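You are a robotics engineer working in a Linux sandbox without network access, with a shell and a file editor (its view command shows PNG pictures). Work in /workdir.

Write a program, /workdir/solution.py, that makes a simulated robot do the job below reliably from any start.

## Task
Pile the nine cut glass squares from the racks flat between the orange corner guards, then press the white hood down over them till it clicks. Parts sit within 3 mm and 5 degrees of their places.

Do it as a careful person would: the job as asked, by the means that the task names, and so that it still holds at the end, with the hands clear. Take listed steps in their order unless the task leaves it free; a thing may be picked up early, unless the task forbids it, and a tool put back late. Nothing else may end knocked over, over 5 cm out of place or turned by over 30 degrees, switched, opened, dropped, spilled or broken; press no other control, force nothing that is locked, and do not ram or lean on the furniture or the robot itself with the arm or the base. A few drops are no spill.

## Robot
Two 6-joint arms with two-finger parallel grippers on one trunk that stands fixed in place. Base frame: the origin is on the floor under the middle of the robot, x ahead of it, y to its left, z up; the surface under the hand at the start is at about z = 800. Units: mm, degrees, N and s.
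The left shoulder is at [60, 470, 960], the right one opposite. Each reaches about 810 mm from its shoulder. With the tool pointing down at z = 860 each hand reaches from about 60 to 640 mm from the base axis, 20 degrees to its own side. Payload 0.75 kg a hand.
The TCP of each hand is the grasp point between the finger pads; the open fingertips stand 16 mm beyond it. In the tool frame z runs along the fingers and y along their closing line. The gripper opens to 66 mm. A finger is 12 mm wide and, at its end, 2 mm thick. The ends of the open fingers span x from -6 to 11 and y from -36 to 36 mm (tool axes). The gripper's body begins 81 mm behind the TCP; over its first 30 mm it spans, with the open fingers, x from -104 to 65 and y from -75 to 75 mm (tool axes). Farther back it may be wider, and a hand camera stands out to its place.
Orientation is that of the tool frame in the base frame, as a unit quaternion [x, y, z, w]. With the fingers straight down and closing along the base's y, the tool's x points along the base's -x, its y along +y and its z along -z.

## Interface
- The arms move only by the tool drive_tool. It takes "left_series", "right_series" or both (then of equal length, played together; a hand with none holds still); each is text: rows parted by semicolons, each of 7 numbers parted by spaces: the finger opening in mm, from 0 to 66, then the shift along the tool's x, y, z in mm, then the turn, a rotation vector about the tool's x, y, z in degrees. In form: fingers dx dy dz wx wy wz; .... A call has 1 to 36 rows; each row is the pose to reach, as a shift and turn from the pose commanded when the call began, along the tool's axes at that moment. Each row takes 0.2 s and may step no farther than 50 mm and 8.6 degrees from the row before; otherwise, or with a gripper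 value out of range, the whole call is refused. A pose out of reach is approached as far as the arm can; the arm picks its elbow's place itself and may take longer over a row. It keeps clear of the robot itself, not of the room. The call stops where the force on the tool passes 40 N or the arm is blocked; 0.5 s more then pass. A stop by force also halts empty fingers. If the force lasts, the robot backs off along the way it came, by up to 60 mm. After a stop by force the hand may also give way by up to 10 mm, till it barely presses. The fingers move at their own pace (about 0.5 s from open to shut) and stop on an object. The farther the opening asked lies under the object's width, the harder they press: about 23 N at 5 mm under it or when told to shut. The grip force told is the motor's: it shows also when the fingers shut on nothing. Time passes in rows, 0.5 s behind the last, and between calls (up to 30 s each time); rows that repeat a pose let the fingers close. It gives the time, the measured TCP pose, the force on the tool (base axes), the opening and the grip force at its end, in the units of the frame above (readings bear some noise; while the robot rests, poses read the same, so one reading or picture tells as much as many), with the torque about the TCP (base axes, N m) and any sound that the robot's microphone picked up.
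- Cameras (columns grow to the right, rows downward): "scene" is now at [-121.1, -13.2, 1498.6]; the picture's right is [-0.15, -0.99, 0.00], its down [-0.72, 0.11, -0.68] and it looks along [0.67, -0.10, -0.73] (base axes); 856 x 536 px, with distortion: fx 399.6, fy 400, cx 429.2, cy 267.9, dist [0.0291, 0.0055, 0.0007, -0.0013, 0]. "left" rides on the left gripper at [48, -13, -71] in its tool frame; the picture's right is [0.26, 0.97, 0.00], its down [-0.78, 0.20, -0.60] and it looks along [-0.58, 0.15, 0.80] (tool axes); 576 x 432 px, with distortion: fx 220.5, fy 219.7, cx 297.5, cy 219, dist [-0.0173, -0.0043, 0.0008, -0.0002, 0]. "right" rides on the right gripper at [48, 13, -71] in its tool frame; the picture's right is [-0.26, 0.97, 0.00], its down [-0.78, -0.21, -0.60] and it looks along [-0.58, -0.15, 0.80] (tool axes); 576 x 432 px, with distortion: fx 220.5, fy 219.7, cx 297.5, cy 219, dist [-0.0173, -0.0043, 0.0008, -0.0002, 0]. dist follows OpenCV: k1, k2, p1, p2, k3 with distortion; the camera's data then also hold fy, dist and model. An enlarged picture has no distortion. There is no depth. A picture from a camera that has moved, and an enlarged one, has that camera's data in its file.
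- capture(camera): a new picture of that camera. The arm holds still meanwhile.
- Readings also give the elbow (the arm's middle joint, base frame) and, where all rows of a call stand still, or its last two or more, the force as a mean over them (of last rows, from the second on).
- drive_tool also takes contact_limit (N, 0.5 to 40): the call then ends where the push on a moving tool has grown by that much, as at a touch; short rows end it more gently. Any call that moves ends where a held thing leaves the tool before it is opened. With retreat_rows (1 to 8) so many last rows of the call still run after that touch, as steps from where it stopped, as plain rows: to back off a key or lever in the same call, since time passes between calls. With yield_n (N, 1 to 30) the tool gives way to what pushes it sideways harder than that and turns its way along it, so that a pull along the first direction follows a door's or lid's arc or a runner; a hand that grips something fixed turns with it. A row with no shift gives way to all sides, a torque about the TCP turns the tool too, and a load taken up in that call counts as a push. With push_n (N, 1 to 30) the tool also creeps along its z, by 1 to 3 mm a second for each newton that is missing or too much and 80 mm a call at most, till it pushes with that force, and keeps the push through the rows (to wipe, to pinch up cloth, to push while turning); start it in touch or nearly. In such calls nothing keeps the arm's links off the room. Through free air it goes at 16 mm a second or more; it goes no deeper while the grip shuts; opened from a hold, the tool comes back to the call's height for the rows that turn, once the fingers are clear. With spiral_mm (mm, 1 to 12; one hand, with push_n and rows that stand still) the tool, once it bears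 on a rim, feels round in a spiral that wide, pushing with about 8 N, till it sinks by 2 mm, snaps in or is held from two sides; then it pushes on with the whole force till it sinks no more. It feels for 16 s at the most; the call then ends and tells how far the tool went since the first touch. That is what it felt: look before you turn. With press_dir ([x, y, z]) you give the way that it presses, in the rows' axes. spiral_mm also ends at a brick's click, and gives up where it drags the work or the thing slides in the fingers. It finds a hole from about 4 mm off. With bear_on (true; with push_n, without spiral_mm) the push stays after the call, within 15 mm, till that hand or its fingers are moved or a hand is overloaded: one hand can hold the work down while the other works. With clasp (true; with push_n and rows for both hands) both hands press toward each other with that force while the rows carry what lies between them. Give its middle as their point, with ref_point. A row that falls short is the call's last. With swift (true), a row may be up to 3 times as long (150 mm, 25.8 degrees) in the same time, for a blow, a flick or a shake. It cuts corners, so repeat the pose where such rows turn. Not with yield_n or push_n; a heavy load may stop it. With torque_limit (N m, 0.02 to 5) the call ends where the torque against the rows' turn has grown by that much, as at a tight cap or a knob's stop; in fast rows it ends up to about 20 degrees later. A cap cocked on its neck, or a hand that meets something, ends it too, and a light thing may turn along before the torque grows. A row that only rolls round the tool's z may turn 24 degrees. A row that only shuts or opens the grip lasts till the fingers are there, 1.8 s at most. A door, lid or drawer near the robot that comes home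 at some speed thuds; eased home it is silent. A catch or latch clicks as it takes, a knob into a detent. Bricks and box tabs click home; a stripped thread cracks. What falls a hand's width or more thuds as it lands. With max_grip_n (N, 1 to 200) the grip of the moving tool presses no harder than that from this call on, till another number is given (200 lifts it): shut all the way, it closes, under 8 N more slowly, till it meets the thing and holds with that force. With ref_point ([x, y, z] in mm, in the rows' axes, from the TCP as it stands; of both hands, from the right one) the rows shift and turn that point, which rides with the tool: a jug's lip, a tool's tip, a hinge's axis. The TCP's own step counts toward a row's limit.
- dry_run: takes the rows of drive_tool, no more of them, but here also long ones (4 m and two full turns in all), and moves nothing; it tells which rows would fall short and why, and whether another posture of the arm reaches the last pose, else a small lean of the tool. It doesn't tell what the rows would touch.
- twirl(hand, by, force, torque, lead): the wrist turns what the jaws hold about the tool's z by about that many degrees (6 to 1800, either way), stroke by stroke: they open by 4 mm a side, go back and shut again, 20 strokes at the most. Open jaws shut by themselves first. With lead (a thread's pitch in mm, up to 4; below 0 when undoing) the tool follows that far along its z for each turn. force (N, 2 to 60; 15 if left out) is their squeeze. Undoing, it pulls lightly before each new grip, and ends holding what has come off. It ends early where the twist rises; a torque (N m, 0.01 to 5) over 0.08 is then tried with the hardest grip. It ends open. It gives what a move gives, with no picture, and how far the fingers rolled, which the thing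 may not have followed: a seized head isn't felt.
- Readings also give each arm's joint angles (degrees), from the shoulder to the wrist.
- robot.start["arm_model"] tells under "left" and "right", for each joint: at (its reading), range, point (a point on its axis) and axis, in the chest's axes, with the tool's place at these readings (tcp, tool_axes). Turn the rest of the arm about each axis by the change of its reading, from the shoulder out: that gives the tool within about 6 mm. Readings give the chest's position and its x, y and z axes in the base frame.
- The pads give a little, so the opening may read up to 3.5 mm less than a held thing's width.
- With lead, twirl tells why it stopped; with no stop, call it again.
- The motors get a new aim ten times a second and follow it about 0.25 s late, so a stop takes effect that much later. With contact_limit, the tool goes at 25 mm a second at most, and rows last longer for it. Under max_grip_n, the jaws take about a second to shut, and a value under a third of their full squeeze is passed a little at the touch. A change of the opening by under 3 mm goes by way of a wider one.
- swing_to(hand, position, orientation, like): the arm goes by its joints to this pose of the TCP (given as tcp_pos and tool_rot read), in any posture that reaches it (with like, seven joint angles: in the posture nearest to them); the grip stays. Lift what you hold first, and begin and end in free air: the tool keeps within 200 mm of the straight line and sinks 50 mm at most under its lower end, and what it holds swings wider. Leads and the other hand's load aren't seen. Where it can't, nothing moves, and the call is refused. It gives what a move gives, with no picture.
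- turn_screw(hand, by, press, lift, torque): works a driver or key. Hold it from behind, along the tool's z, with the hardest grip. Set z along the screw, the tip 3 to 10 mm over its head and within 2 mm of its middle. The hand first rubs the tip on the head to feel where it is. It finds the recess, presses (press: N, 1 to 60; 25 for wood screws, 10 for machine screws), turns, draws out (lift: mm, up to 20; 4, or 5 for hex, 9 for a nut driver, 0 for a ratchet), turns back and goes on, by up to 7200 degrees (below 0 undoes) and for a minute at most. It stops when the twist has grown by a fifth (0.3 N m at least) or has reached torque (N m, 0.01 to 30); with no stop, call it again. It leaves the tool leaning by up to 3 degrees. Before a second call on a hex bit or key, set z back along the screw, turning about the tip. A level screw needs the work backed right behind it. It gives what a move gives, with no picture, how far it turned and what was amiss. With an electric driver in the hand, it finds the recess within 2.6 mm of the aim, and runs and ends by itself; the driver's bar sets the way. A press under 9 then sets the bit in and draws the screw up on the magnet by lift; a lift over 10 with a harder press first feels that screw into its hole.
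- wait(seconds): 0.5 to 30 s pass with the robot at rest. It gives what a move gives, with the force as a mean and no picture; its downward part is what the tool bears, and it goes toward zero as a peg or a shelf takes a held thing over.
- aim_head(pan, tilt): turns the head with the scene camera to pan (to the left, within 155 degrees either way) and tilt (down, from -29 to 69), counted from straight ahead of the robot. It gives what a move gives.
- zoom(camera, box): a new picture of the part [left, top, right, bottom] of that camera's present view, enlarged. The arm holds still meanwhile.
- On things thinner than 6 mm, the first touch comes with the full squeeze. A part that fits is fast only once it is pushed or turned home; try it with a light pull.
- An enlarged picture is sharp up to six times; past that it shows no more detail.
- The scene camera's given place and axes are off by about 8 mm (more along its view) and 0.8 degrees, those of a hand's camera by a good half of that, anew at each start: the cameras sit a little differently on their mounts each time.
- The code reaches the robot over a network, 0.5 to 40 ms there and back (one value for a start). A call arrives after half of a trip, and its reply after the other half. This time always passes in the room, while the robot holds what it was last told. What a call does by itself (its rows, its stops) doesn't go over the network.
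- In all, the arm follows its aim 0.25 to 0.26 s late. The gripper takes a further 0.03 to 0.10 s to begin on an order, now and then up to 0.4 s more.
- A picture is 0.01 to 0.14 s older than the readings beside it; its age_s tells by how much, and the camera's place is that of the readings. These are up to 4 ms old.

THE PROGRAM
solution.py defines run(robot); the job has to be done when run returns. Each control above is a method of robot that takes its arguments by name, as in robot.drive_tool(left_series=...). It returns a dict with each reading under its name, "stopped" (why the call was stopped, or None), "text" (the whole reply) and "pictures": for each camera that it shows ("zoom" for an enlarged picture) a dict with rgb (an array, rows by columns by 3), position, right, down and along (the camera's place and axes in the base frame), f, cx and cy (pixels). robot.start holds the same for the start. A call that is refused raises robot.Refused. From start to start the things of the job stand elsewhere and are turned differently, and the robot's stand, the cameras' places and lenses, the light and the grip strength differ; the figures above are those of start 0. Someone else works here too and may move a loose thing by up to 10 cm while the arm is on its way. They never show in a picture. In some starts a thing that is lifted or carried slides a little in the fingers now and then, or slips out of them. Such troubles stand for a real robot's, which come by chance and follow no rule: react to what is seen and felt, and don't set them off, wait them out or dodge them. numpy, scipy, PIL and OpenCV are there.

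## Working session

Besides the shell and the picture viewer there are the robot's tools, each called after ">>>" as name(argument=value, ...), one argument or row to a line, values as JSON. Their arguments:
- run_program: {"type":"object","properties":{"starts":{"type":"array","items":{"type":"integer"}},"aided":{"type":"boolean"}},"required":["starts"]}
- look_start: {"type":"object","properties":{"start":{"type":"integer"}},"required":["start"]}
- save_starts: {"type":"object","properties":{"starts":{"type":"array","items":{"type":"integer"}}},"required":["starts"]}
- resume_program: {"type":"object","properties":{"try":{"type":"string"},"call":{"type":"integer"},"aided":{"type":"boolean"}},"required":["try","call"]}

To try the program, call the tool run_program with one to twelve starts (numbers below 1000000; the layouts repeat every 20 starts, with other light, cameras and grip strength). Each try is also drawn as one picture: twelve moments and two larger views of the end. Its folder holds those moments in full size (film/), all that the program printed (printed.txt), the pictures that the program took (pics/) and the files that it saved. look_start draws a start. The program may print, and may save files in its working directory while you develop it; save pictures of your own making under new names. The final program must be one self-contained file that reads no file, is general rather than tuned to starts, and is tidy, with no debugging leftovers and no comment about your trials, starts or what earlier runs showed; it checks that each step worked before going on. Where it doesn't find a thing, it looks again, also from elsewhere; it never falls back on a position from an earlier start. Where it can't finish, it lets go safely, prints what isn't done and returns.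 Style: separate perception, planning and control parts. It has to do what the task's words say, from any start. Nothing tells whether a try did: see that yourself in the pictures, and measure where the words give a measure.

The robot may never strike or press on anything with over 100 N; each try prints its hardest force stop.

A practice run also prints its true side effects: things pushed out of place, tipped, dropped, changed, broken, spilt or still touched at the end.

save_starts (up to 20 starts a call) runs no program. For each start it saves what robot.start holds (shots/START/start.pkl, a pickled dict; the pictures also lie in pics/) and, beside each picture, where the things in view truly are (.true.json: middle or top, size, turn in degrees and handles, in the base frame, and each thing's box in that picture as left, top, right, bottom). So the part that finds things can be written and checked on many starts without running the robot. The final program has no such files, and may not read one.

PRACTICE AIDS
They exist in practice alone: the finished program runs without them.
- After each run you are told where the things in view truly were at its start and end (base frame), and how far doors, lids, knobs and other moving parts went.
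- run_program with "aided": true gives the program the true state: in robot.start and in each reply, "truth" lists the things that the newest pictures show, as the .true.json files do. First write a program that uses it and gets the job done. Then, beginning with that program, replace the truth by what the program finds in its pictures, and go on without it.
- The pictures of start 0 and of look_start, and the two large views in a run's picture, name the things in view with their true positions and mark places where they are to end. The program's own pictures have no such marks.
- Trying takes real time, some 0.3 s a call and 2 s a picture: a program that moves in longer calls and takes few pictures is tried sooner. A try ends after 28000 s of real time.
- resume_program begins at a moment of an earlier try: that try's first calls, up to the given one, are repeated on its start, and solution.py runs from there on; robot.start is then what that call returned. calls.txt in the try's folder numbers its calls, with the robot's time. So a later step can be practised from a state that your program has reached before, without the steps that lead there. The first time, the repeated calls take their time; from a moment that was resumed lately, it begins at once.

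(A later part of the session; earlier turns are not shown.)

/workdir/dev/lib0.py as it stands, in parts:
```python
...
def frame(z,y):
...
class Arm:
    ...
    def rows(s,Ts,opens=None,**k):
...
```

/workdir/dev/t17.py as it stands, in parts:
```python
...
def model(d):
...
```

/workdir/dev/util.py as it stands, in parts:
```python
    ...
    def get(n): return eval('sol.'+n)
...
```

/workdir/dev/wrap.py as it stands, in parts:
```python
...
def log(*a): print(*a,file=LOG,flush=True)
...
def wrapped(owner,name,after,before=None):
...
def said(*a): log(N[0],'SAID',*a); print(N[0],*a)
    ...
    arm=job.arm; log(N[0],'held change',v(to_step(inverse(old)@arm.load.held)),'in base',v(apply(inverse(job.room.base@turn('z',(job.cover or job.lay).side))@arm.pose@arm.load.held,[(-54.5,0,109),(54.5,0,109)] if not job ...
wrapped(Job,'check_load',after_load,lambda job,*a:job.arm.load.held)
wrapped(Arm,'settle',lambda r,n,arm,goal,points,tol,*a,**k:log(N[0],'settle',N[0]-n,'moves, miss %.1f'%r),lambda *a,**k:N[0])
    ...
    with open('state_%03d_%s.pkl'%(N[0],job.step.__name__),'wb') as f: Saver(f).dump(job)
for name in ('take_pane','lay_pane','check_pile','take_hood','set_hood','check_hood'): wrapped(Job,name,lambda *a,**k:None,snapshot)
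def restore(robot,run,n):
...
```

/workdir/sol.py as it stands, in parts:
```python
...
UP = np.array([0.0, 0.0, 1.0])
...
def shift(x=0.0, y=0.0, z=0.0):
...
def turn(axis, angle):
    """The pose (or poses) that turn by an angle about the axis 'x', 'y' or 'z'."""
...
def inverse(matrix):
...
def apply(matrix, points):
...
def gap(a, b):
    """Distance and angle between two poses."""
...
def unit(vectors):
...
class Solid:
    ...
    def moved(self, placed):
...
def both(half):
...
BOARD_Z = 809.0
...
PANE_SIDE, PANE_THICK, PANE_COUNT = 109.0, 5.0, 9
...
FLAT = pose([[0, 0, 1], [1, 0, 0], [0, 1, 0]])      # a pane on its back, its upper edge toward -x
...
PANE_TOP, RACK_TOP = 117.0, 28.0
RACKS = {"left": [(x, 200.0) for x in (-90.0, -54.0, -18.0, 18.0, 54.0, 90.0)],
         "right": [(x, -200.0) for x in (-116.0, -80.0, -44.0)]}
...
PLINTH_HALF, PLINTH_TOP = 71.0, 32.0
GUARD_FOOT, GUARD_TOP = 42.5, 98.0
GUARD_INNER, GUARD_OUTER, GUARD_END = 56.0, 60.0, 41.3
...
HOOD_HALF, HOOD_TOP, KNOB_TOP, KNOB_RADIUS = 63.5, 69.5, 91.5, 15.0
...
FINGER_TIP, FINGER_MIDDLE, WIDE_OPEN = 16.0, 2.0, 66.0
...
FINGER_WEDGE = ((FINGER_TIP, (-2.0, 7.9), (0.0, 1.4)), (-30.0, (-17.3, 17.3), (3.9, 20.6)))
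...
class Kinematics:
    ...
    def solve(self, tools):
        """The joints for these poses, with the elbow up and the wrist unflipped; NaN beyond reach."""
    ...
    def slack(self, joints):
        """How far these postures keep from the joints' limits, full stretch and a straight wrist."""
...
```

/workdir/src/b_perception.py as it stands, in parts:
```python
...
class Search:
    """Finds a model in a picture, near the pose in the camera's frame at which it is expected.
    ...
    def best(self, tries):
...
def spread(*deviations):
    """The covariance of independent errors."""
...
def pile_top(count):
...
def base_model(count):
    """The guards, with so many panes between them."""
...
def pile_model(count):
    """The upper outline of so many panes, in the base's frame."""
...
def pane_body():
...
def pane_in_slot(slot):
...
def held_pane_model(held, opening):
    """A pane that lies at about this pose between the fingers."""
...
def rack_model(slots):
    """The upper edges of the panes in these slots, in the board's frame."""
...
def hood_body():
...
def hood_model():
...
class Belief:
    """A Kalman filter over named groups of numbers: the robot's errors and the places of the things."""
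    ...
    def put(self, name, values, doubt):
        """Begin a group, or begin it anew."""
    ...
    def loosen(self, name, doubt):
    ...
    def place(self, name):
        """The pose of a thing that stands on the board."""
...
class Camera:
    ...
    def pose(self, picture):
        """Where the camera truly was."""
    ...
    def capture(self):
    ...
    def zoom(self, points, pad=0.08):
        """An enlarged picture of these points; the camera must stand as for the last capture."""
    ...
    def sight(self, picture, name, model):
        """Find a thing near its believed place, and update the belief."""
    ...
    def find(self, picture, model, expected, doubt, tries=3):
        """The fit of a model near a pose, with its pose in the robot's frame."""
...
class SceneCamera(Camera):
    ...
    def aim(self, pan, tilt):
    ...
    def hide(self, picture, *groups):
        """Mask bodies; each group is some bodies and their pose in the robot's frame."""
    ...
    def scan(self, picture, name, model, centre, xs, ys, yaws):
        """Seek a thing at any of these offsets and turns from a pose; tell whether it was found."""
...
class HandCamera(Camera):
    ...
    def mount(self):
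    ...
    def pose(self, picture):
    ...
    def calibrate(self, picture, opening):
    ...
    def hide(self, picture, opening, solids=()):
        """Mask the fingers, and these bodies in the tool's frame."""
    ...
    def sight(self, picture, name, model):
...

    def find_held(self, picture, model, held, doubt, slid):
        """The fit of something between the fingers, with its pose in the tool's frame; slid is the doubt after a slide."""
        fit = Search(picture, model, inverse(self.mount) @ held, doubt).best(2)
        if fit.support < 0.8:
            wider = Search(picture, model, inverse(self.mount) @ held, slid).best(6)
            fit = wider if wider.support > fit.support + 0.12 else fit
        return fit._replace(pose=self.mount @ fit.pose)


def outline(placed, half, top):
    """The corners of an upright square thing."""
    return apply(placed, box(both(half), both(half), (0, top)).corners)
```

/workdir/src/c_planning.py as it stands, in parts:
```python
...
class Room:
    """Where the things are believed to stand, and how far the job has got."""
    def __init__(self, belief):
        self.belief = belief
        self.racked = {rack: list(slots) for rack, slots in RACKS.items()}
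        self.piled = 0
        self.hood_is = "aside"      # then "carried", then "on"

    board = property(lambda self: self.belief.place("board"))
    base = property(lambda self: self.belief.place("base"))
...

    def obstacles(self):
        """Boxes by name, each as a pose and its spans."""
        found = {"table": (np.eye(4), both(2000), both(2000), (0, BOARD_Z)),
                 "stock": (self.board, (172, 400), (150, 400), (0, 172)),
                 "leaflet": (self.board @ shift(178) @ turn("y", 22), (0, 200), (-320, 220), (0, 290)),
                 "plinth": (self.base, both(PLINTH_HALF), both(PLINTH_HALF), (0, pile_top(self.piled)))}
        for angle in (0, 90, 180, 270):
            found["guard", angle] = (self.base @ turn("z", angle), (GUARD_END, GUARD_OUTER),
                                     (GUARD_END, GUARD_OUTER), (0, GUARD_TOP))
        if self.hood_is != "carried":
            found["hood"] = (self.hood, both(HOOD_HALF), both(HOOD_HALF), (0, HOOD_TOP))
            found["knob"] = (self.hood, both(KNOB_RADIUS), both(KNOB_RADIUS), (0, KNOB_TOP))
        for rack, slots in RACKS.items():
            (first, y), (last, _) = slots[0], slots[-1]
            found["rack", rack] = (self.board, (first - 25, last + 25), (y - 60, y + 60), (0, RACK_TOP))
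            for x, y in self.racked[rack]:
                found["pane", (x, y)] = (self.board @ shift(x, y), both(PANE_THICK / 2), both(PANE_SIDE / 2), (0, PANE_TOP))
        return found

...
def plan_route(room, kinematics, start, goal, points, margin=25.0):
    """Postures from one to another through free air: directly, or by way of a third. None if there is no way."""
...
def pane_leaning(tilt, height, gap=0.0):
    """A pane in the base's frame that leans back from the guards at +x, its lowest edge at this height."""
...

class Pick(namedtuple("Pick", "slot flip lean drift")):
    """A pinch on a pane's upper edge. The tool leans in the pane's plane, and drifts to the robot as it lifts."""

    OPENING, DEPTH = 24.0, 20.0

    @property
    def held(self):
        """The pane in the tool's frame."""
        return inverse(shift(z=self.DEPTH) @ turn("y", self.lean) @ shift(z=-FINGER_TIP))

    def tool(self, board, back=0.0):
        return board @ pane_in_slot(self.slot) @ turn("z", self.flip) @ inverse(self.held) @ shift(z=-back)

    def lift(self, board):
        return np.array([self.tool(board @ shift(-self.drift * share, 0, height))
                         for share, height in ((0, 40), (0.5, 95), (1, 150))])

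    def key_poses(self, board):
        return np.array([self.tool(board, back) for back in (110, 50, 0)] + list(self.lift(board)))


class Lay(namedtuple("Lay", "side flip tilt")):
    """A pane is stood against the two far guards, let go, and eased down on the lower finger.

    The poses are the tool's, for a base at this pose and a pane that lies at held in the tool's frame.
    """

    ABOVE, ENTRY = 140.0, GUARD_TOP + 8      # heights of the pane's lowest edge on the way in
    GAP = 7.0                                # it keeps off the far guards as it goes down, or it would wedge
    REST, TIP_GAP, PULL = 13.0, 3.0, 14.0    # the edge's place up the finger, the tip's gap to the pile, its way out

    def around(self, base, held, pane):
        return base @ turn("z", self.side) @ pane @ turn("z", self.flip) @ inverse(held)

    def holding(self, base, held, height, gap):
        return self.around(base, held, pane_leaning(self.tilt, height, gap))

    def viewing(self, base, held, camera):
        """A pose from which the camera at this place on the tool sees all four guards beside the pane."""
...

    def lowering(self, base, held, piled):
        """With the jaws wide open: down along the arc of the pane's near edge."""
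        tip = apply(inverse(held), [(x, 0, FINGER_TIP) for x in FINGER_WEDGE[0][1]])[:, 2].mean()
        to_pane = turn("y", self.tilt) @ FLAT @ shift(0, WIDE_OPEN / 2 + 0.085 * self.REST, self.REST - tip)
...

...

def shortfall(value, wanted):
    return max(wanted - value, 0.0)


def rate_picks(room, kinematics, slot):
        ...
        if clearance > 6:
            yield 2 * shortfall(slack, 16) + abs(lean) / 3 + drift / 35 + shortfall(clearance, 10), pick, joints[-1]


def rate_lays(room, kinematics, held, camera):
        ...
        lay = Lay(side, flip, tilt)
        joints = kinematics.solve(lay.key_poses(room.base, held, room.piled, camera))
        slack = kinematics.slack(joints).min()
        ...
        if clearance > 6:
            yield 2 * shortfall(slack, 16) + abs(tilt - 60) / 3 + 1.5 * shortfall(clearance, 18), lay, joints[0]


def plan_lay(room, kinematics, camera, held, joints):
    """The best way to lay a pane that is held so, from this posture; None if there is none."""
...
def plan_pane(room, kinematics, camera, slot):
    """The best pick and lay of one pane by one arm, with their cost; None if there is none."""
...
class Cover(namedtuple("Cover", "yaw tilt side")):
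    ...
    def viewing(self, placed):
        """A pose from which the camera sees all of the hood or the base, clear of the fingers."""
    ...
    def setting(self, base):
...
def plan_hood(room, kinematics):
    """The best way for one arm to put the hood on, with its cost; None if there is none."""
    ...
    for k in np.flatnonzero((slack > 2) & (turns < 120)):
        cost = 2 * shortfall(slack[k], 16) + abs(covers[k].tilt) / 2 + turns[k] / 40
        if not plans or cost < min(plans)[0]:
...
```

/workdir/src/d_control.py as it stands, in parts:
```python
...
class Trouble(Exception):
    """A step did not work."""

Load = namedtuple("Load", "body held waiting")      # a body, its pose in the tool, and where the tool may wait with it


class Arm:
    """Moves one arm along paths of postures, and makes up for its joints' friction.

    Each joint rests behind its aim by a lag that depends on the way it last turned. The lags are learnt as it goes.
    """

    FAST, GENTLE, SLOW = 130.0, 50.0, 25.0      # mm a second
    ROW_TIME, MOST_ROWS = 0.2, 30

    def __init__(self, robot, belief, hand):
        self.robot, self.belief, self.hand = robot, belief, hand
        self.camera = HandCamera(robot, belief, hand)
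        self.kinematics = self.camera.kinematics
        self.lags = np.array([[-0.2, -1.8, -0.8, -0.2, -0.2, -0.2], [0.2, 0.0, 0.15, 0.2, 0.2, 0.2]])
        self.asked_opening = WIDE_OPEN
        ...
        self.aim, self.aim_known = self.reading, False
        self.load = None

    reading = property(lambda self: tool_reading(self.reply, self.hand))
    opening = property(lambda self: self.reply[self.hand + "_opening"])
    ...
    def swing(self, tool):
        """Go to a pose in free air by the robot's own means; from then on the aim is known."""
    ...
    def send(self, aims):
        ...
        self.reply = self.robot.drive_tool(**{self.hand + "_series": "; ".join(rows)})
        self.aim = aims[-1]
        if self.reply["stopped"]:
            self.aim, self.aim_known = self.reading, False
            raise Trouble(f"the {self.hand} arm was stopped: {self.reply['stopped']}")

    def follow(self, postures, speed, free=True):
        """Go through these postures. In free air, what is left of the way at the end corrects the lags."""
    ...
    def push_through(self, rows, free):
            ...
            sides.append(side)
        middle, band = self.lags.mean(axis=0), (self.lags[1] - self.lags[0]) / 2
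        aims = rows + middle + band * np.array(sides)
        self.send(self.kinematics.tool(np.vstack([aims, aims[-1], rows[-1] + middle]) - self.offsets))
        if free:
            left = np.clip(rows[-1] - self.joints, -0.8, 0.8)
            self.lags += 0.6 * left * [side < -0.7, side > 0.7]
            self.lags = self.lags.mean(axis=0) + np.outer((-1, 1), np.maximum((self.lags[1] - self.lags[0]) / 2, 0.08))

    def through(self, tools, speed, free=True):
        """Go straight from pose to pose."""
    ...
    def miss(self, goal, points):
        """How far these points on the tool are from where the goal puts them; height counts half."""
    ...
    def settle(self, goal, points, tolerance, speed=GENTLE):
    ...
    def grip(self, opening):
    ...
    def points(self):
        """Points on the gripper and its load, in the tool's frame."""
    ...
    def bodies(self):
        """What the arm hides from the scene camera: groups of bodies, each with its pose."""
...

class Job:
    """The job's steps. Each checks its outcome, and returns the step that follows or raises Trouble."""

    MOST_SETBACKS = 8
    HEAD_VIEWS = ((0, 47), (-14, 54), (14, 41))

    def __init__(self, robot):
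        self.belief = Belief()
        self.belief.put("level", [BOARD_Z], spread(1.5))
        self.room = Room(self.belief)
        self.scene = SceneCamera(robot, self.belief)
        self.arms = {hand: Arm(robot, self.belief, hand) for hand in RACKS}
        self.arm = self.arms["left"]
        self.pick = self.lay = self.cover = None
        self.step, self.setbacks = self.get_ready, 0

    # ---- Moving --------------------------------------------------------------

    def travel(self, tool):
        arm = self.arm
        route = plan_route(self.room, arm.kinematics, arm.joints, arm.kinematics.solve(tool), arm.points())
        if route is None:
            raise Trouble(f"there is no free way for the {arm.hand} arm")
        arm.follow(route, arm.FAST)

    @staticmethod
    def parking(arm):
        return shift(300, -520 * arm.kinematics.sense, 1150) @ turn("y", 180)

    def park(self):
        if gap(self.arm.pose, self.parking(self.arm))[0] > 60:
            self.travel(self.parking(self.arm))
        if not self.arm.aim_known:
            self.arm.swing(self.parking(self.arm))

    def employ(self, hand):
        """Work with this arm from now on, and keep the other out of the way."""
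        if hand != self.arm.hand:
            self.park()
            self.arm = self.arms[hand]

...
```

```bash
cd /workdir; python3 - <<'E'
p='src/c_planning.py'; s=open(p).read()
def rep(a,b):
    global s
    assert s.count(a)==1,(s.count(a),a)
    s=s.replace(a,b)
rep('''        self.hood_is = "aside"      # then "carried", then "on"
''','''        self.hood_is = "aside"      # then "carried", then "on"
        self.failed = []            # plans that went wrong
''')
rep('''    def obstacles(self):''','''    slots = property(lambda self: [slot for rack in self.racked.values() for slot in rack])

    def dislike(self, plan):
        return 12 * self.failed.count(plan)

    def obstacles(self):''')
rep('''        return inverse(shift(z=self.DEPTH) @ turn("y", self.lean) @ shift(z=-FINGER_TIP))

    def tool(self, board, back=0.0):
        return board @ pane_in_slot(self.slot) @ turn("z", self.flip) @ inverse(self.held) @ shift(z=-back)

    def lift(self, board):
        return np.array([self.tool(board @ shift(-self.drift * share, 0, height))
                         for share, height in ((0, 40), (0.5, 95), (1, 150))])

    def key_poses(self, board):
        return np.array([self.tool(board, back) for back in (110, 50, 0)] + list(self.lift(board)))
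''','''        leaning = turn("y", -self.lean)
        return leaning @ shift(z=grip_depth(leaning) - self.DEPTH)

    def way(self, board):
        """The pane's poses from its slot to above the rack."""
        return np.array([board @ shift(-self.drift * share, 0, height) @ pane_in_slot(self.slot) @ turn("z", self.flip)
                         for share, height in ((0, 0), (0, 40), (0.5, 95), (1, 150))])

    def tool(self, board, back=0.0):
        return self.way(board)[0] @ inverse(self.held) @ shift(z=-back)

    def key_poses(self, board):
        return np.array([self.tool(board, 110), self.tool(board, 50), *self.way(board) @ inverse(self.held)])
''')
rep('''class Pick(''','''def grip_depth(held):
    """How far the fingertips reach down a pane that has this pose in the tool's frame."""
    return apply(inverse(held), [(x, 0, FINGER_TIP) for x in FINGER_WEDGE[0][1]])[:, 2].max()


class Pick(''')
rep('''    REST, TIP_GAP, PULL = 13.0, 3.0, 14.0    # the edge's place up the finger, the tip's gap to the pile, its way out
''','''    SLIDE = 5.0                              # its upper edge slides this far down the finger as the jaws open
''')
a=s.index('    def lowering('); b=s.index('def shortfall')
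s=s[:a]+'''    def reaching(self, base, held, places):
        """With the jaws wide open: the lower fingertip at these places, each given ahead of the middle and up."""
        to_pane = turn("y", self.tilt) @ FLAT @ shift(0, WIDE_OPEN / 2, -grip_depth(held))
        return np.array([self.around(base, held, shift(x, 0, z) @ to_pane) for x, z in places])

    def lowering(self, base, held, floor):
        """Down along the arc of the pane's near edge, till the fingertip is on the floor."""
        tilt = np.radians(self.tilt)
        to_tip = max(grip_depth(held) - self.SLIDE, 4) * np.array([np.cos(tilt), -np.sin(tilt)])
        angles = np.linspace(tilt - np.arcsin((WIDE_OPEN - PANE_THICK) / 2 / PANE_SIDE), np.arcsin(-to_tip[1] / PANE_SIDE), 12)
        edges = [apply(pane_leaning(angle, floor, 2), (0, -PANE_THICK / 2, 0))[::2] for angle in np.degrees(angles)]
        return self.reaching(base, held, edges + to_tip)

    def leaving(self, base, held, floor):
        """Out from under the pane, and up. By a high pile the finger dips too, so that no pane can ride out on it."""
        out, low = (-82, GUARD_TOP - 23) if floor > GUARD_TOP - 20 else (-64, floor)
        return self.reaching(base, held, [(-GUARD_INNER - 1, floor), (-64, low), (out, low), (out, low + 90)])

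    def reseating(self, base, held, floor):
        """Under the edge of a pane that lies on the near guards, forward with it, and down."""
        under, ahead = GUARD_TOP - 5, -52 + 5 / np.tan(np.radians(self.tilt))
        return self.reaching(base, held, [(-82, under + 60), (-82, under), (ahead, under), (ahead, floor)])

    def key_poses(self, base, held, floor, camera):
        shut = [self.holding(base, held, height, gap) for height, gap in ((self.ABOVE, self.GAP), (self.ENTRY, self.GAP), (floor, 0))]
        return np.array([self.viewing(base, held, camera), *shut, *self.lowering(base, held, floor)[[5, -1]],
                         *self.leaving(base, held, floor)[2:]])


'''+s[b:]
rep("lay.key_poses(room.base, held, room.piled, camera)","lay.key_poses(room.base, held, pile_top(room.piled), camera)")
rep('''            yield 2 * shortfall(slack, 16) + abs(lean) / 3 + drift / 35 + shortfall(clearance, 10), pick, joints[-1]''',
'''            cost = 2 * shortfall(slack, 16) + abs(lean) / 3 + drift / 35 + shortfall(clearance, 10)
            yield cost + room.dislike(pick), pick, joints[-1]''')
rep('''            yield 2 * shortfall(slack, 16) + abs(tilt - 60) / 3 + 1.5 * shortfall(clearance, 18), lay, joints[0]''',
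'''            cost = 2 * shortfall(slack, 16) + abs(tilt - 60) / 3 + 1.5 * shortfall(clearance, 18)
            yield cost + room.dislike(lay), lay, joints[0]''')
rep("abs(covers[k].tilt) / 2 + turns[k] / 40","abs(covers[k].tilt) / 2 + turns[k] / 40 + room.dislike(covers[k])")
open(p,'w').write(s)

p='src/b_perception.py'; s=open(p).read()
a=s.index('    def find_held('); b=s.index('def outline(')
s=s[:a]+'''    def find_held(self, picture, model, gripped, doubt, slid):
        """The fit of something between the fingers, with its pose in the tool's frame, and whether it has slid.

        It is sought near the pose it was gripped in: first with the grip's doubt, then with that of a slide.
        """
        fit = first = Search(picture, model, inverse(self.mount) @ gripped, doubt).best(2)
        if first.support < 0.8:
            wider = Search(picture, model, inverse(self.mount) @ gripped, slid).best(6)
            fit = wider if wider.support > first.support + 0.12 else first
        return fit._replace(pose=self.mount @ fit.pose), fit is not first


'''+s[b:]
open(p,'w').write(s)

p='src/d_control.py'; s=open(p).read()
rep('''Load = namedtuple("Load", "body held waiting")      # a body, its pose in the tool, and where the tool may wait with it
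''','''class Load:
    """What a hand carries: a body, its pose in the tool's frame, and its poses on the way up from its place."""

    def __init__(self, body, held, way):
        self.body, self.held, self.gripped, self.way = body, held, held, way

    lift = property(lambda self: self.way @ inverse(self.held))
''')
rep('''    Each joint rests behind its aim by a lag that depends on the way it last turned. The lags are learnt as it goes.
''','''    Each joint rests behind its aim by a lag that depends on the way it last turned, and the shoulder's also on
    how far the arm leans out. The lags are learnt as it goes.
''')
rep('''    ROW_TIME, MOST_ROWS = 0.2, 30
''','''    ROW_TIME, MOST_ROWS = 0.2, 30
    LAGS = ((-0.16, -1.46, -0.92, -0.4, -0.37, -0.27), (0.14, 0.1, 0.0, 0.44, 0.29, 0.23))
    LEAN_LAGS, LOAD_LAG = (-1.77, -0.53), -0.23
''')
rep("self.lags = np.array([[-0.2, -1.8, -0.8, -0.2, -0.2, -0.2], [0.2, 0.0, 0.15, 0.2, 0.2, 0.2]])","self.lags = np.array(self.LAGS)")
rep('''        self.load = None

    reading''','''        self.load, self.heard = None, ""

    reading''')
rep('''        self.aim = aims[-1]
''','''        self.aim = aims[-1]
        self.heard += str(self.reply.get("heard") or "")
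''')
rep('''        middle, band = self.lags.mean(axis=0), (self.lags[1] - self.lags[0]) / 2
        aims = rows + middle + band * np.array(sides)
        self.send(self.kinematics.tool(np.vstack([aims, aims[-1], rows[-1] + middle]) - self.offsets))
''','''        lags = np.tile(self.lags[:, None], (1, len(rows), 1))
        lean = np.sin(np.radians(rows[:, 1] - self.offsets[1] + self.kinematics.crook))
        lags[..., 1] += np.outer(self.LEAN_LAGS, lean) + self.LOAD_LAG * bool(self.load)
        middle, band = rows + lags.mean(axis=0), (lags[1] - lags[0]) / 2
        aims = middle + band * np.array(sides)
        self.send(self.kinematics.tool(np.vstack([aims, aims[-1], middle[-1]]) - self.offsets))
''')
rep("self.lags += 0.6 * left","self.lags += 0.35 * left")
a=s.index('class Job:')
s=s[:a]+'''class Job:
    """The job's steps. Each checks its outcome, and returns the step that follows or raises Trouble."""

    MOST_SETBACKS = 6       # in a row, with no pane laid between them
    HEAD_VIEWS = ((0, 47), (-14, 54), (14, 41))

    def __init__(self, robot):
        self.robot, self.belief = robot, Belief()
        self.belief.put("level", [BOARD_Z], spread(1.5))
        self.room = Room(self.belief)
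        self.scene = SceneCamera(robot, self.belief)
        self.arms = {hand: Arm(robot, self.belief, hand) for hand in RACKS}
        self.arm = self.arms["left"]
        self.pick = self.lay = self.cover = self.last_held = None
        self.step, self.setbacks = self.get_ready, 0
        self.flat, self.clicked, self.finished = 0, False, False

    # ---- Moving --------------------------------------------------------------

    def travel(self, tool):
        arm = self.arm
        route = plan_route(self.room, arm.kinematics, arm.joints, arm.kinematics.solve(tool), arm.points())
        if route is None:
            raise Trouble(f"there is no free way for the {arm.hand} arm")
        arm.follow(route, arm.FAST)

    @staticmethod
    def parking(arm):
        return shift(300, -520 * arm.kinematics.sense, 1150) @ turn("y", 180)

    def park(self):
        if gap(self.arm.pose, self.parking(self.arm))[0] > 60:
            self.travel(self.parking(self.arm))
        if not self.arm.aim_known:
            self.arm.swing(self.parking(self.arm))

    def employ(self, hand):
        """Work with this arm from now on, and keep the other out of the way."""
        if hand != self.arm.hand:
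            self.park()
            self.arm = self.arms[hand]

    def rise(self):
        """Lift the tool and its load clear of the work, as straight up as the arm can."""
        arm = self.arm
        lack = shortfall(apply(arm.pose, arm.points())[:, 2].min(), BOARD_Z + PANE_TOP + 20)
        inward = unit(arm.kinematics.root[:3, 3] - arm.pose[:3, 3]) * (1, 1, 0)
        for share in (0, 0.15, 0.3, 0.6) if lack else ():
            goal = shift(*(lack * (UP + share * inward))) @ arm.pose
            if arm.kinematics.slack(arm.kinematics.solve(goal)) > 0:
                return arm.through([goal], arm.GENTLE, False)

    def let_go(self, opening):
        """Open the jaws and draw them back off the load."""
        arm = self.arm
        arm.load = None
        arm.grip(opening)
        arm.through([shift(z=20) @ arm.pose @ shift(z=-35)], arm.GENTLE, False)

    # ---- Looking -------------------------------------------------------------

    def overview(self, points):
        """The scene camera's enlarged picture of these points, with the arm masked."""
        return self.scene.hide(self.scene.zoom(points), *self.arm.bodies())

    def base_overview(self):
        return self.overview(outline(self.room.base, PLINTH_HALF + 10, GUARD_TOP + 10))

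    def rack_overview(self, slots):
        corners = [(x, y + side, z) for x, y in slots for side in both(PANE_SIDE / 2) for z in (RACK_TOP, PANE_TOP)]
        return self.overview(apply(self.room.board, corners))

    def locate(self, name, model, centre, spans, step, yaws):
        """Find a thing with the scene camera: first within these spans round a pose, then farther off."""
        for look, view in enumerate(self.HEAD_VIEWS):
            if look:
                self.scene.aim(*view)
            xs, ys = (np.arange(-span - 60 * look, span + 60 * look + 1, size) for span, size in zip(spans, step))
            corners = np.vstack([part.solid.corners for part in model.parts])
            region = np.vstack([corners + (x, y, 0) for x in xs[[0, -1]] for y in ys[[0, -1]]])
            if self.scene.scan(self.overview(apply(centre, 0.85 * region)), name, model, centre, xs, ys, yaws):
                return
        raise Trouble(f"the {name} is not to be seen")

    def survey(self):
        """Find the racks, the base and the hood, or make sure that they are where they were."""
        room, scene, quarter = self.room, self.scene, np.arange(-45, 45, 6)
        scene.aim(*self.HEAD_VIEWS[0])
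        if "board" in self.belief.groups and room.slots:
            self.belief.loosen("board", spread(3, 3, 0.5))
        if room.slots and ("board" not in self.belief.groups
                           or not scene.sight(self.rack_overview(room.slots), "board", rack_model(room.slots)).clear):
            self.locate("board", rack_model(room.slots), shift(430, 20, BOARD_Z), (130, 200), (4, 12), np.arange(-8, 9))
        if room.hood_is != "on":
            self.locate("base", base_model(room.piled), room.board @ shift(20), (150, 130), (5, 5), quarter)
        if room.hood_is == "aside":
            self.locate("hood", hood_model(), room.board @ shift(70, -190), (110, 130), (5, 5), quarter)

    def take_stock(self):
        """See which slots hold panes. One that is in none may have fallen on the pile, which is checked next."""
        room, slots = self.room, [slot for rack in RACKS.values() for slot in rack]
        fit = self.scene.find(self.rack_overview(slots), rack_model(slots), room.board, spread(1, 1, 1, 0.1, 0.1, 0.1), 0)
        seen = [slot for slot, found, sought in zip(slots, fit.found, fit.sought) if found > 0.55 * sought]
        if len(seen) == PANE_COUNT - room.piled:
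            room.racked = {rack: [slot for slot in RACKS[rack] if slot in seen] for rack in RACKS}
        room.piled = PANE_COUNT - len(room.slots)

    def look(self, name, model, enlarged=None):
        """Sight a thing with the hand's camera; if it does not show, once more from a little aside."""
        arm = self.arm
        for again in (False, True):
            if again:
                arm.through([shift(z=10) @ arm.pose @ shift(0, 0, -15) @ turn("z", 8)], arm.GENTLE)
            picture = arm.camera.capture()
            if arm.load and not again:
                self.check_load(picture)
            if enlarged is not None:
                picture = arm.camera.zoom(enlarged)
            fit = arm.camera.sight(self.unobstructed(picture), name, model)
            if fit.clear:
                return fit
        raise Trouble(f"the {name} is not where it was")

    def unobstructed(self, picture):
        arm = self.arm
        return arm.camera.hide(picture, arm.opening, [arm.load.body.moved(arm.load.held)] if arm.load else [])

    def look_at_base(self):
        self.look("base", base_model(self.room.piled), outline(self.room.base, GUARD_OUTER + 8, GUARD_TOP))

    def check_load(self, picture):
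        """See how the load lies between the fingers now."""
        arm, load = self.arm, self.arm.load
        if self.room.hood_is == "carried":
            fit, slid = arm.camera.find_held(arm.camera.hide(picture, arm.opening), hood_model(), load.gripped,
                                             spread(2, 2, 2, 2, 2, 2), spread(9, 9, 6, 9, 9, 12))
        else:
            fit, slid = arm.camera.find_held(picture, held_pane_model(load.held, arm.opening), load.gripped,
                                             spread(2.5, 0.4, 1.5, 0.7, 1, 0.7), spread(14, 0.4, 8, 0.7, 10, 0.7))
        if arm.opening < 1.5 or not fit.clear:
            raise Trouble("the load does not show between the fingers")
        load.held, load.gripped = fit.pose, fit.pose if slid else load.gripped

    def bring(self, goal_for, corners, tolerance):
        """Bring these corners of the load to their goal, a function of how it is held; it may slide meanwhile."""
        arm = self.arm
        for _ in range(4):
            arm.settle(goal_for(arm.load.held), apply(arm.load.held, corners), tolerance)
            picture = arm.camera.capture()
            self.check_load(picture)
            if arm.camera.sight(self.unobstructed(picture), "base", base_model(self.room.piled)).contrary:
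                raise Trouble("the base is not where it was")
            if arm.miss(goal_for(arm.load.held), apply(arm.load.held, corners)) < tolerance + 0.8:
                return
        raise Trouble("the load cannot be brought in line with the guards")

    def pile_is_flat(self):
        """Whether the pile's top is level and as high as so many panes make it."""
        room, picture = self.room, self.base_overview()
        self.belief.loosen("base", spread(1.5, 1.5, 0.7))
        guards = self.scene.sight(picture, "base", base_model(room.piled))
        if guards.contrary:
            raise Trouble("the base is not where it was")
        top = Search(picture, pile_model(room.piled), guards.pose, spread(0.7, 0.7, 3, 1, 1, 0.5)).best(2)
        return guards.clear and top.support > 0.7 and -2.2 < top.step[2] < 3.3 and np.hypot(*top.step[3:5]) < 1.6

    def hood_sits(self):
        """Whether the hood is down over the guards."""
        seat = self.room.base @ shift(z=PLINTH_TOP)
        picture = self.overview(outline(seat, HOOD_HALF + 15, KNOB_TOP))
        fit = self.scene.find(picture, hood_model(), seat, spread(2, 2, 3, 1, 1, 1))
        return fit.clear and max(gap(fit.pose, seat)) < 7

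    # ---- The panes -----------------------------------------------------------

    def get_ready(self):
        for arm in self.arms.values():
            arm.camera.calibrate(arm.camera.whole, arm.opening)
            arm.swing(self.parking(arm))
            arm.camera.calibrate(arm.camera.capture(), arm.opening)
        self.survey()
        return self.take_pane

    def choose_pane(self):
        """The arm and the pinch for the next pane: the foremost of a rack if that can be done."""
        room = self.room
        for slots in ([rack[0] for rack in room.racked.values() if rack], room.slots):
            plans = [(plan[0] + 12 * (arm is not self.arm), hand, plan[1]) for hand, arm in self.arms.items()
                     for slot in slots if (plan := plan_pane(room, arm.kinematics, arm.camera.mount[:3, 3], slot))]
            if plans:
                return min(plans)[1:]
        raise Trouble("no arm can bring another pane to the base")

    def take_pane(self):
        hand, pick = self.choose_pane()
        self.employ(hand)
        arm, room, self.pick, self.lay = self.arm, self.room, pick, None
        rack = next(slots for slots in room.racked.values() if pick.slot in slots)
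        tips = [(x, 0, FINGER_TIP) for x in both(20)]
        for back in (110, 50) if len(rack) in map(len, RACKS.values()) or self.setbacks else (50,):
            self.travel(pick.tool(room.board, back))
            fit = self.look("board", rack_model(rack))
        if fit.found[rack.index(pick.slot)] < 0.4 * fit.sought[rack.index(pick.slot)]:
            raise Trouble("a pane is not in its slot")
        arm.grip(pick.OPENING)
        arm.settle(pick.tool(room.board, 32), tips, 2.5)
        if arm.settle(pick.tool(room.board), tips, 1.3) > 4:
            raise Trouble("the fingers do not get round the pane")
        arm.grip(0)
        if not PANE_THICK - 3.5 < arm.opening < PANE_THICK + 2:
            raise Trouble("the fingers shut on no pane")
        rack.remove(pick.slot)
        deeper = (inverse(arm.pose) @ pick.tool(room.board))[2, 3]
        arm.load = Load(pane_body(), shift(z=deeper) @ pick.held, pick.way(room.board))
        arm.through(arm.load.lift[1:], arm.GENTLE)
        return self.lay_pane

    def lay_pane(self):
        arm, room, load = self.arm, self.room, self.arm.load
        camera, floor = arm.camera.mount[:3, 3], pile_top(room.piled)
        lay = self.lay = plan_lay(room, arm.kinematics, camera, load.held, arm.joints)
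        if lay is None:
            raise Trouble("the pane cannot be laid as it is held")
        self.last_held = load.held
        self.travel(lay.viewing(room.base, load.held, camera))
        self.look_at_base()
        holding = lambda height, gap: lay.holding(room.base, load.held, height, gap)
        corners = [(x, 0, PANE_SIDE) for x in both(PANE_SIDE / 2)]
        arm.through([holding(lay.ABOVE, lay.GAP), holding(lay.ENTRY + 12, lay.GAP)], arm.GENTLE)
        self.bring(lambda held: lay.holding(room.base, held, lay.ENTRY, lay.GAP), corners, 1.4)
        for height in np.linspace(GUARD_TOP - 9, floor + 4, int((GUARD_TOP - floor) / 22) + 1):
            arm.through([holding(height, lay.GAP - 1)], arm.SLOW)
            if arm.miss(holding(height, lay.GAP - 1), apply(load.held, corners)) > 5:
                raise Trouble("the pane does not go in between the guards")
        arm.through([holding(floor + 3, 2), holding(floor, 1.5)], arm.SLOW, False)
        self.check_load(arm.camera.capture())
        if arm.miss(holding(floor, 1.5), apply(load.held, corners)) > 4.5:
            raise Trouble("the pane does not stand on the pile")
        arm.load, self.last_held = None, load.held
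        room.piled += 1
        arm.grip(WIDE_OPEN)
        self.ease_down(lay.lowering(room.base, load.held, floor), arm.GENTLE)
        self.travel(load.lift[-1])
        return self.check_pile

    def ease_down(self, way, speed):
        """Take the lower finger down this way with the pane's edge on it, and draw it out."""
        arm, floor = self.arm, pile_top(self.room.piled - 1)
        arm.through(way, speed, False)
        high = arm.pose[2, 3] - way[-1][2, 3]
        if high > 1.5:
            arm.through([shift(z=-min(high, 4) / 2) @ way[-1]], arm.SLOW, False)
        *out, up = self.lay.leaving(self.room.base, self.last_held, floor)
        arm.through(out, arm.SLOW / 2, False)
        arm.through([up], arm.FAST)

    def reseat_pane(self):
        """Ease the last pane off the near guards, where the finger may have left it."""
        arm = self.arm
        above, behind, *way = self.lay.reseating(self.room.base, self.last_held, pile_top(self.room.piled - 1))
        self.travel(above)
        self.look_at_base()
        arm.through([behind], arm.GENTLE)
        arm.settle(behind, [(0, 0, FINGER_TIP)], 1.0)
        self.ease_down(way, arm.SLOW / 2)
        self.park()

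    def check_pile(self):
        room = self.room
        if room.piled and not self.pile_is_flat():
            self.park()
            if self.lay and not self.pile_is_flat():
                self.reseat_pane()
            if not self.pile_is_flat():
                raise Trouble("the last pane does not lie flat")
        if room.piled > self.flat:
            self.flat, self.setbacks = room.piled, 0
        if self.scene.sight(self.overview(outline(room.hood, HOOD_HALF + 15, KNOB_TOP)), "hood", hood_model()).contrary:
            raise Trouble("the hood is not where it was")
        return self.take_pane if room.slots else self.take_hood

    # ---- The hood ------------------------------------------------------------

    def clasp_knob(self, hood):
        arm, cover = self.arm, self.cover
        if arm.settle(cover.tool(hood), [(x, 0, 0) for x in both(20)], 1.5) > 4:
            raise Trouble("the fingers do not get round the knob")
        arm.grip(0)
        if not 2 * KNOB_RADIUS - 8 < arm.opening < 2 * KNOB_RADIUS + 3:
            raise Trouble("the fingers shut on no knob")
        arm.load = Load(hood_body(), cover.held, np.array([hood @ shift(z=up) for up in (0, 20, cover.ABOVE)]))

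    def take_hood(self):
        room = self.room
        plans = [(plan, hand) for hand, arm in self.arms.items() if (plan := plan_hood(room, arm.kinematics))]
        if not plans:
            raise Trouble("no arm can bring the hood to the base")
        (_, cover), hand = min(plans)
        self.employ(hand)
        arm, self.cover = self.arm, cover
        self.travel(cover.setting(room.base)[0])
        self.look_at_base()
        self.travel(cover.viewing(room.hood))
        self.look("hood", hood_model())
        arm.settle(cover.tool(room.hood, 15, 25), [(x, 0, 0) for x in both(20)], 3)
        self.look("hood", hood_model())
        self.clasp_knob(room.hood)
        room.hood_is = "carried"
        arm.through(arm.load.lift[1:], arm.GENTLE)
        return self.set_hood

    def lower_hood(self, height):
        """Aim the hood's rim at this height over the base; return the height that it got to."""
        arm = self.arm
        arm.through([self.cover.holding(self.room.base, arm.load.held, height)], arm.SLOW, False)
        return (inverse(self.room.base) @ arm.pose @ arm.load.held)[2, 3]

    def set_hood(self):
        arm, room, cover = self.arm, self.room, self.cover
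        self.check_load(arm.camera.capture())
        self.travel(cover.holding(room.base, arm.load.held, cover.ABOVE))
        if self.scene.sight(self.base_overview(), "base", base_model(room.piled)).contrary:
            raise Trouble("the base is not where it was")
        self.bring(lambda held: cover.holding(room.base, held, cover.ENTRY), hood_body().corners, 1.3)
        arm.heard = ""
        for height in (GUARD_TOP - 18, PLINTH_TOP + 14):
            if self.lower_hood(height) > height + 9:
                raise Trouble("the hood does not go over the guards")
        room.hood_is = "on"
        return self.press_hood

    def press_hood(self):
        arm, room = self.arm, self.room
        if not arm.load:
            seat = room.hood @ turn("z", self.cover.side)
            self.travel(self.cover.viewing(seat))
            arm.through([self.cover.tool(seat, 15, 25)], arm.GENTLE)
            self.clasp_knob(seat)
        for depth in (2, 10, 18, 30):
            rim = self.lower_hood(PLINTH_TOP - depth)
            self.clicked = "snap" in arm.heard and rim < PLINTH_TOP + 6
            if self.clicked:
                break
        arm.through([arm.pose], arm.SLOW, False)
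        self.let_go(WIDE_OPEN)
        return self.check_hood

    def check_hood(self):
        self.park()
        if not self.clicked:
            raise Trouble("the hood has not clicked")
        if not self.hood_sits():
            raise Trouble("the hood does not show on the base")
        self.finished = True

    # ---- Setbacks ------------------------------------------------------------

    def back_out(self):
        """Bring the arm clear of the work, with its load unless that is lost or is the hood on the base."""
        arm, room = self.arm, self.room
        if arm.load and (arm.opening < 1.5 or room.hood_is == "on"):
            arm.load = None
        if not arm.load and arm.asked_opening == 0:
            self.let_go(WIDE_OPEN if self.cover else Pick.OPENING)
        self.rise()
        if arm.load:
            return self.travel(arm.load.lift[-1])
        arm.grip(WIDE_OPEN)
        self.park()

    def put_back(self):
        """Set the load down where it was taken."""
        arm, room = self.arm, self.room
        place, near, *way = arm.load.lift
        arm.through([*way[::-1], near], arm.GENTLE)
        arm.settle(near, apply(arm.load.held, arm.load.body.corners), 1.2)
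        arm.through([place], arm.SLOW, False)
        self.let_go(WIDE_OPEN if self.cover else Pick.OPENING)
        self.back_out()

    def recover(self):
        """Back out of a step that did not work, look round anew, and return the step to go on with."""
        arm, room = self.arm, self.room
        self.back_out()
        if arm.load and self.setbacks % 2 == 0:
            self.put_back()
        if self.cover and not arm.load:
            self.scene.aim(*self.HEAD_VIEWS[self.setbacks % len(self.HEAD_VIEWS)])
            room.hood_is = "on" if self.clicked or self.hood_sits() else "aside"
        if room.hood_is == "on":
            self.clicked |= "snap" in arm.heard
            return self.check_hood if self.clicked else self.press_hood
        self.belief.loosen((arm.hand, "joints"), spread([0.3] * 6))
        self.survey()
        if arm.load:
            return self.set_hood if room.hood_is == "carried" else self.lay_pane
        self.take_stock()
        return self.check_pile

    def give_up(self):
        try:
            self.back_out()
            if self.arm.load:
                self.put_back()
        except (Trouble, self.robot.Refused) as trouble:
            print(f"The {self.arm.hand} hand may not be clear: {trouble}.")
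        print(f"Not done: {PANE_COUNT - self.flat} of the {PANE_COUNT} panes are not known to lie flat on the pile,"
              f" and the hood is not known to be pressed home.")

    def do(self):
        while self.step and self.setbacks <= self.MOST_SETBACKS:
            try:
                self.step = self.step()
            except (Trouble, self.robot.Refused) as trouble:
                print(f"Setback: {trouble}.")
                self.room.failed.append(self.cover or self.lay or self.pick)
                self.step, self.setbacks = self.recover, self.setbacks + 1
        if self.finished:
            print("Done: the panes lie flat between the guards and the hood has clicked home.")
        else:
            self.give_up()


def run(robot):
    Job(robot).do()
'''
open(p,'w').write(s)
p='dev/wrap.py'; s=open(p).read()
rep("'set_hood','check_hood')","'set_hood','press_hood','check_hood')")
rep("wrapped(Job,'check_load',","wrapped(Job,'reseat_pane',lambda *a:0,lambda *a:said('reseating'))\nwrapped(Job,'take_stock',lambda r,c,job:log(N[0],'stock',job.room.piled,job.room.slots))\nwrapped(Job,'check_load',")
open(p,'w').write(s)
E
./build.sh; cd dev; python3 - <<'E'
from util import *
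for l in (0,30,-30): h=Pick(0,0,l,0).held; print(l,h[:3,3],grip_depth(h),apply(inverse(h),(0,0,16)))
E
time python3 t5.py
```

```text
0 [ 0.  0. -4.] 20.0 [ 0.  0. 20.]
30 [ 2.57  0.   -4.45] 20.0 [ 8.  0. 19.]
-30 [-1.1  0.  -1.9] 20.0 [-8.    0.   16.05]
0 [436. -11.] | 0l/l 4 l0 d0 t52 | 0r/r 6 l-15 d0 t60 | 5l/l 8 l15 d70 t60 | 8r/r 5 l0 d0 t52
1 [456. 107.] | 0l/l 1 l0 d0 t60 | 0r/r 30 l-30 d0 t45 | 5l/l 21 l15 d70 t66 | 8r/r 21 l-30 d0 t45
2 [465. -92.] | 0l/l 9 l0 d0 t38 | 0r/r 7 l-15 d0 t60 | 5l/l 32 l30 d70 t52 | 8r/r 7 l-15 d0 t60
3 [361. 146.] | 0l/l 3 l0 d0 t66 | 0r/l 23 l-30 d0 t60 | 0r/r 41 l30 d0 t38 | 5l/l 1 l0 d0 t60 | 8r/l 14 l-30 d70 t60 | 8r/r 15 l15 d0 t45
4 [457. -72.] | 0l/l 29 l-15 d0 t45 | 0l/r 34 l-30 d70 t60 | 0r/r 1 l0 d0 t60 | 5l/l 16 l-15 d70 t52 | 8r/r 1 l0 d0 t60
5 [502. 118.] | 0l/l 7 l-15 d0 t60 | 0r/l 57 l-30 d70 t60 | 0r/r 15 l0 d70 t32 | 5l/l 17 l-15 d70 t60 | 8r/l 47 l-45 d70 t60 | 8r/r 32 l15 d70 t26
6 [409. -43.] | 0l/l 7 l15 d0 t60 | 0r/r 1 l0 d0 t60 | 5l/l 6 l0 d70 t52 | 8r/r 1 l0 d0 t60
7 [413.  11.] | 0l/l 18 l15 d0 t60 | 0r/r 1 l0 d0 t60 | 5l/l 8 l-15 d70 t60 | 8r/r 1 l0 d0 t60
8 [351. -35.] | 0l/l 2 l0 d0 t60 | 0r/r 7 l-15 d0 t60 | 5l/l 8 l15 d70 t60 | 8r/r 5 l0 d0 t60
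9 [570. 161.] | 0l/l 6 l0 d0 t45 | 0r/l 33 l-30 d70 t66 | 5l/l 27 l-15 d70 t60 | 8r/l 34 l-45 d70 t60
10 [386. -31.] | 0l/l 3 l0 d0 t52 | 0r/r 4 l0 d0 t52 | 5l/l 27 l15 d70 t60 | 8r/r 2 l0 d0 t60
11 [357.  78.] | 0l/l 1 l0 d0 t60 | 0r/l 49 l-30 d70 t60 | 0r/r 13 l15 d0 t60 | 5l/l 1 l0 d0 t60 | 8r/l 33 l-45 d70 t66 | 8r/r 11 l-30 d0 t60
12 [520. 118.] | 0l/l 1 l0 d0 t60 | 0r/l 37 l-30 d70 t60 | 5l/l 9 l15 d70 t60 | 8r/l 35 l-45 d70 t60 | 8r/r 53 l45 d0 t32
13 [327.  69.] | 0l/l 1 l0 d0 t60 | 0r/r 7 l-15 d0 t60 | 5l/l 1 l0 d0 t60 | 8r/l 45 l45 d70 t60 | 8r/r 7 l-15 d0 t60
14 [334. -49.] | 0l/l 4 l0 d0 t60 | 0r/r 1 l0 d0 t60 | 5l/l 6 l-15 d0 t60 | 8r/r 1 l0 d0 t60
15 [327.  96.] | 0l/l 1 l0 d0 t60 | 0r/l 29 l-30 d70 t60 | 0r/r 25 l-30 d0 t60 | 5l/l 1 l0 d0 t60 | 8r/l 31 l-45 d70 t60 | 8r/r 9 l0 d0 t52
16 [463.  34.] | 0l/l 4 l0 d0 t52 | 0r/r 9 l0 d0 t38 | 5l/l 6 l15 d0 t60 | 8r/r 9 l0 d0 t38
17 [402.  -7.] | 0l/l 7 l0 d0 t60 | 0r/r 1 l0 d0 t60 | 5l/l 3 l0 d70 t60 | 8r/r 1 l0 d0 t60
18 [577. -31.] | 0l/l 23 l0 d0 t26 | 0r/r 11 l-15 d0 t45 | 5l/l 57 l-30 d70 t45 | 8r/r 11 l0 d0 t32
19 [466. -36.] | 0l/l 18 l-15 d0 t32 | 0r/r 2 l0 d0 t60 | 5l/l 21 l-15 d70 t52 | 8r/r 2 l0 d0 t60
real	2m38.754s
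user	4m49.560s
sys	0m0.633s
```

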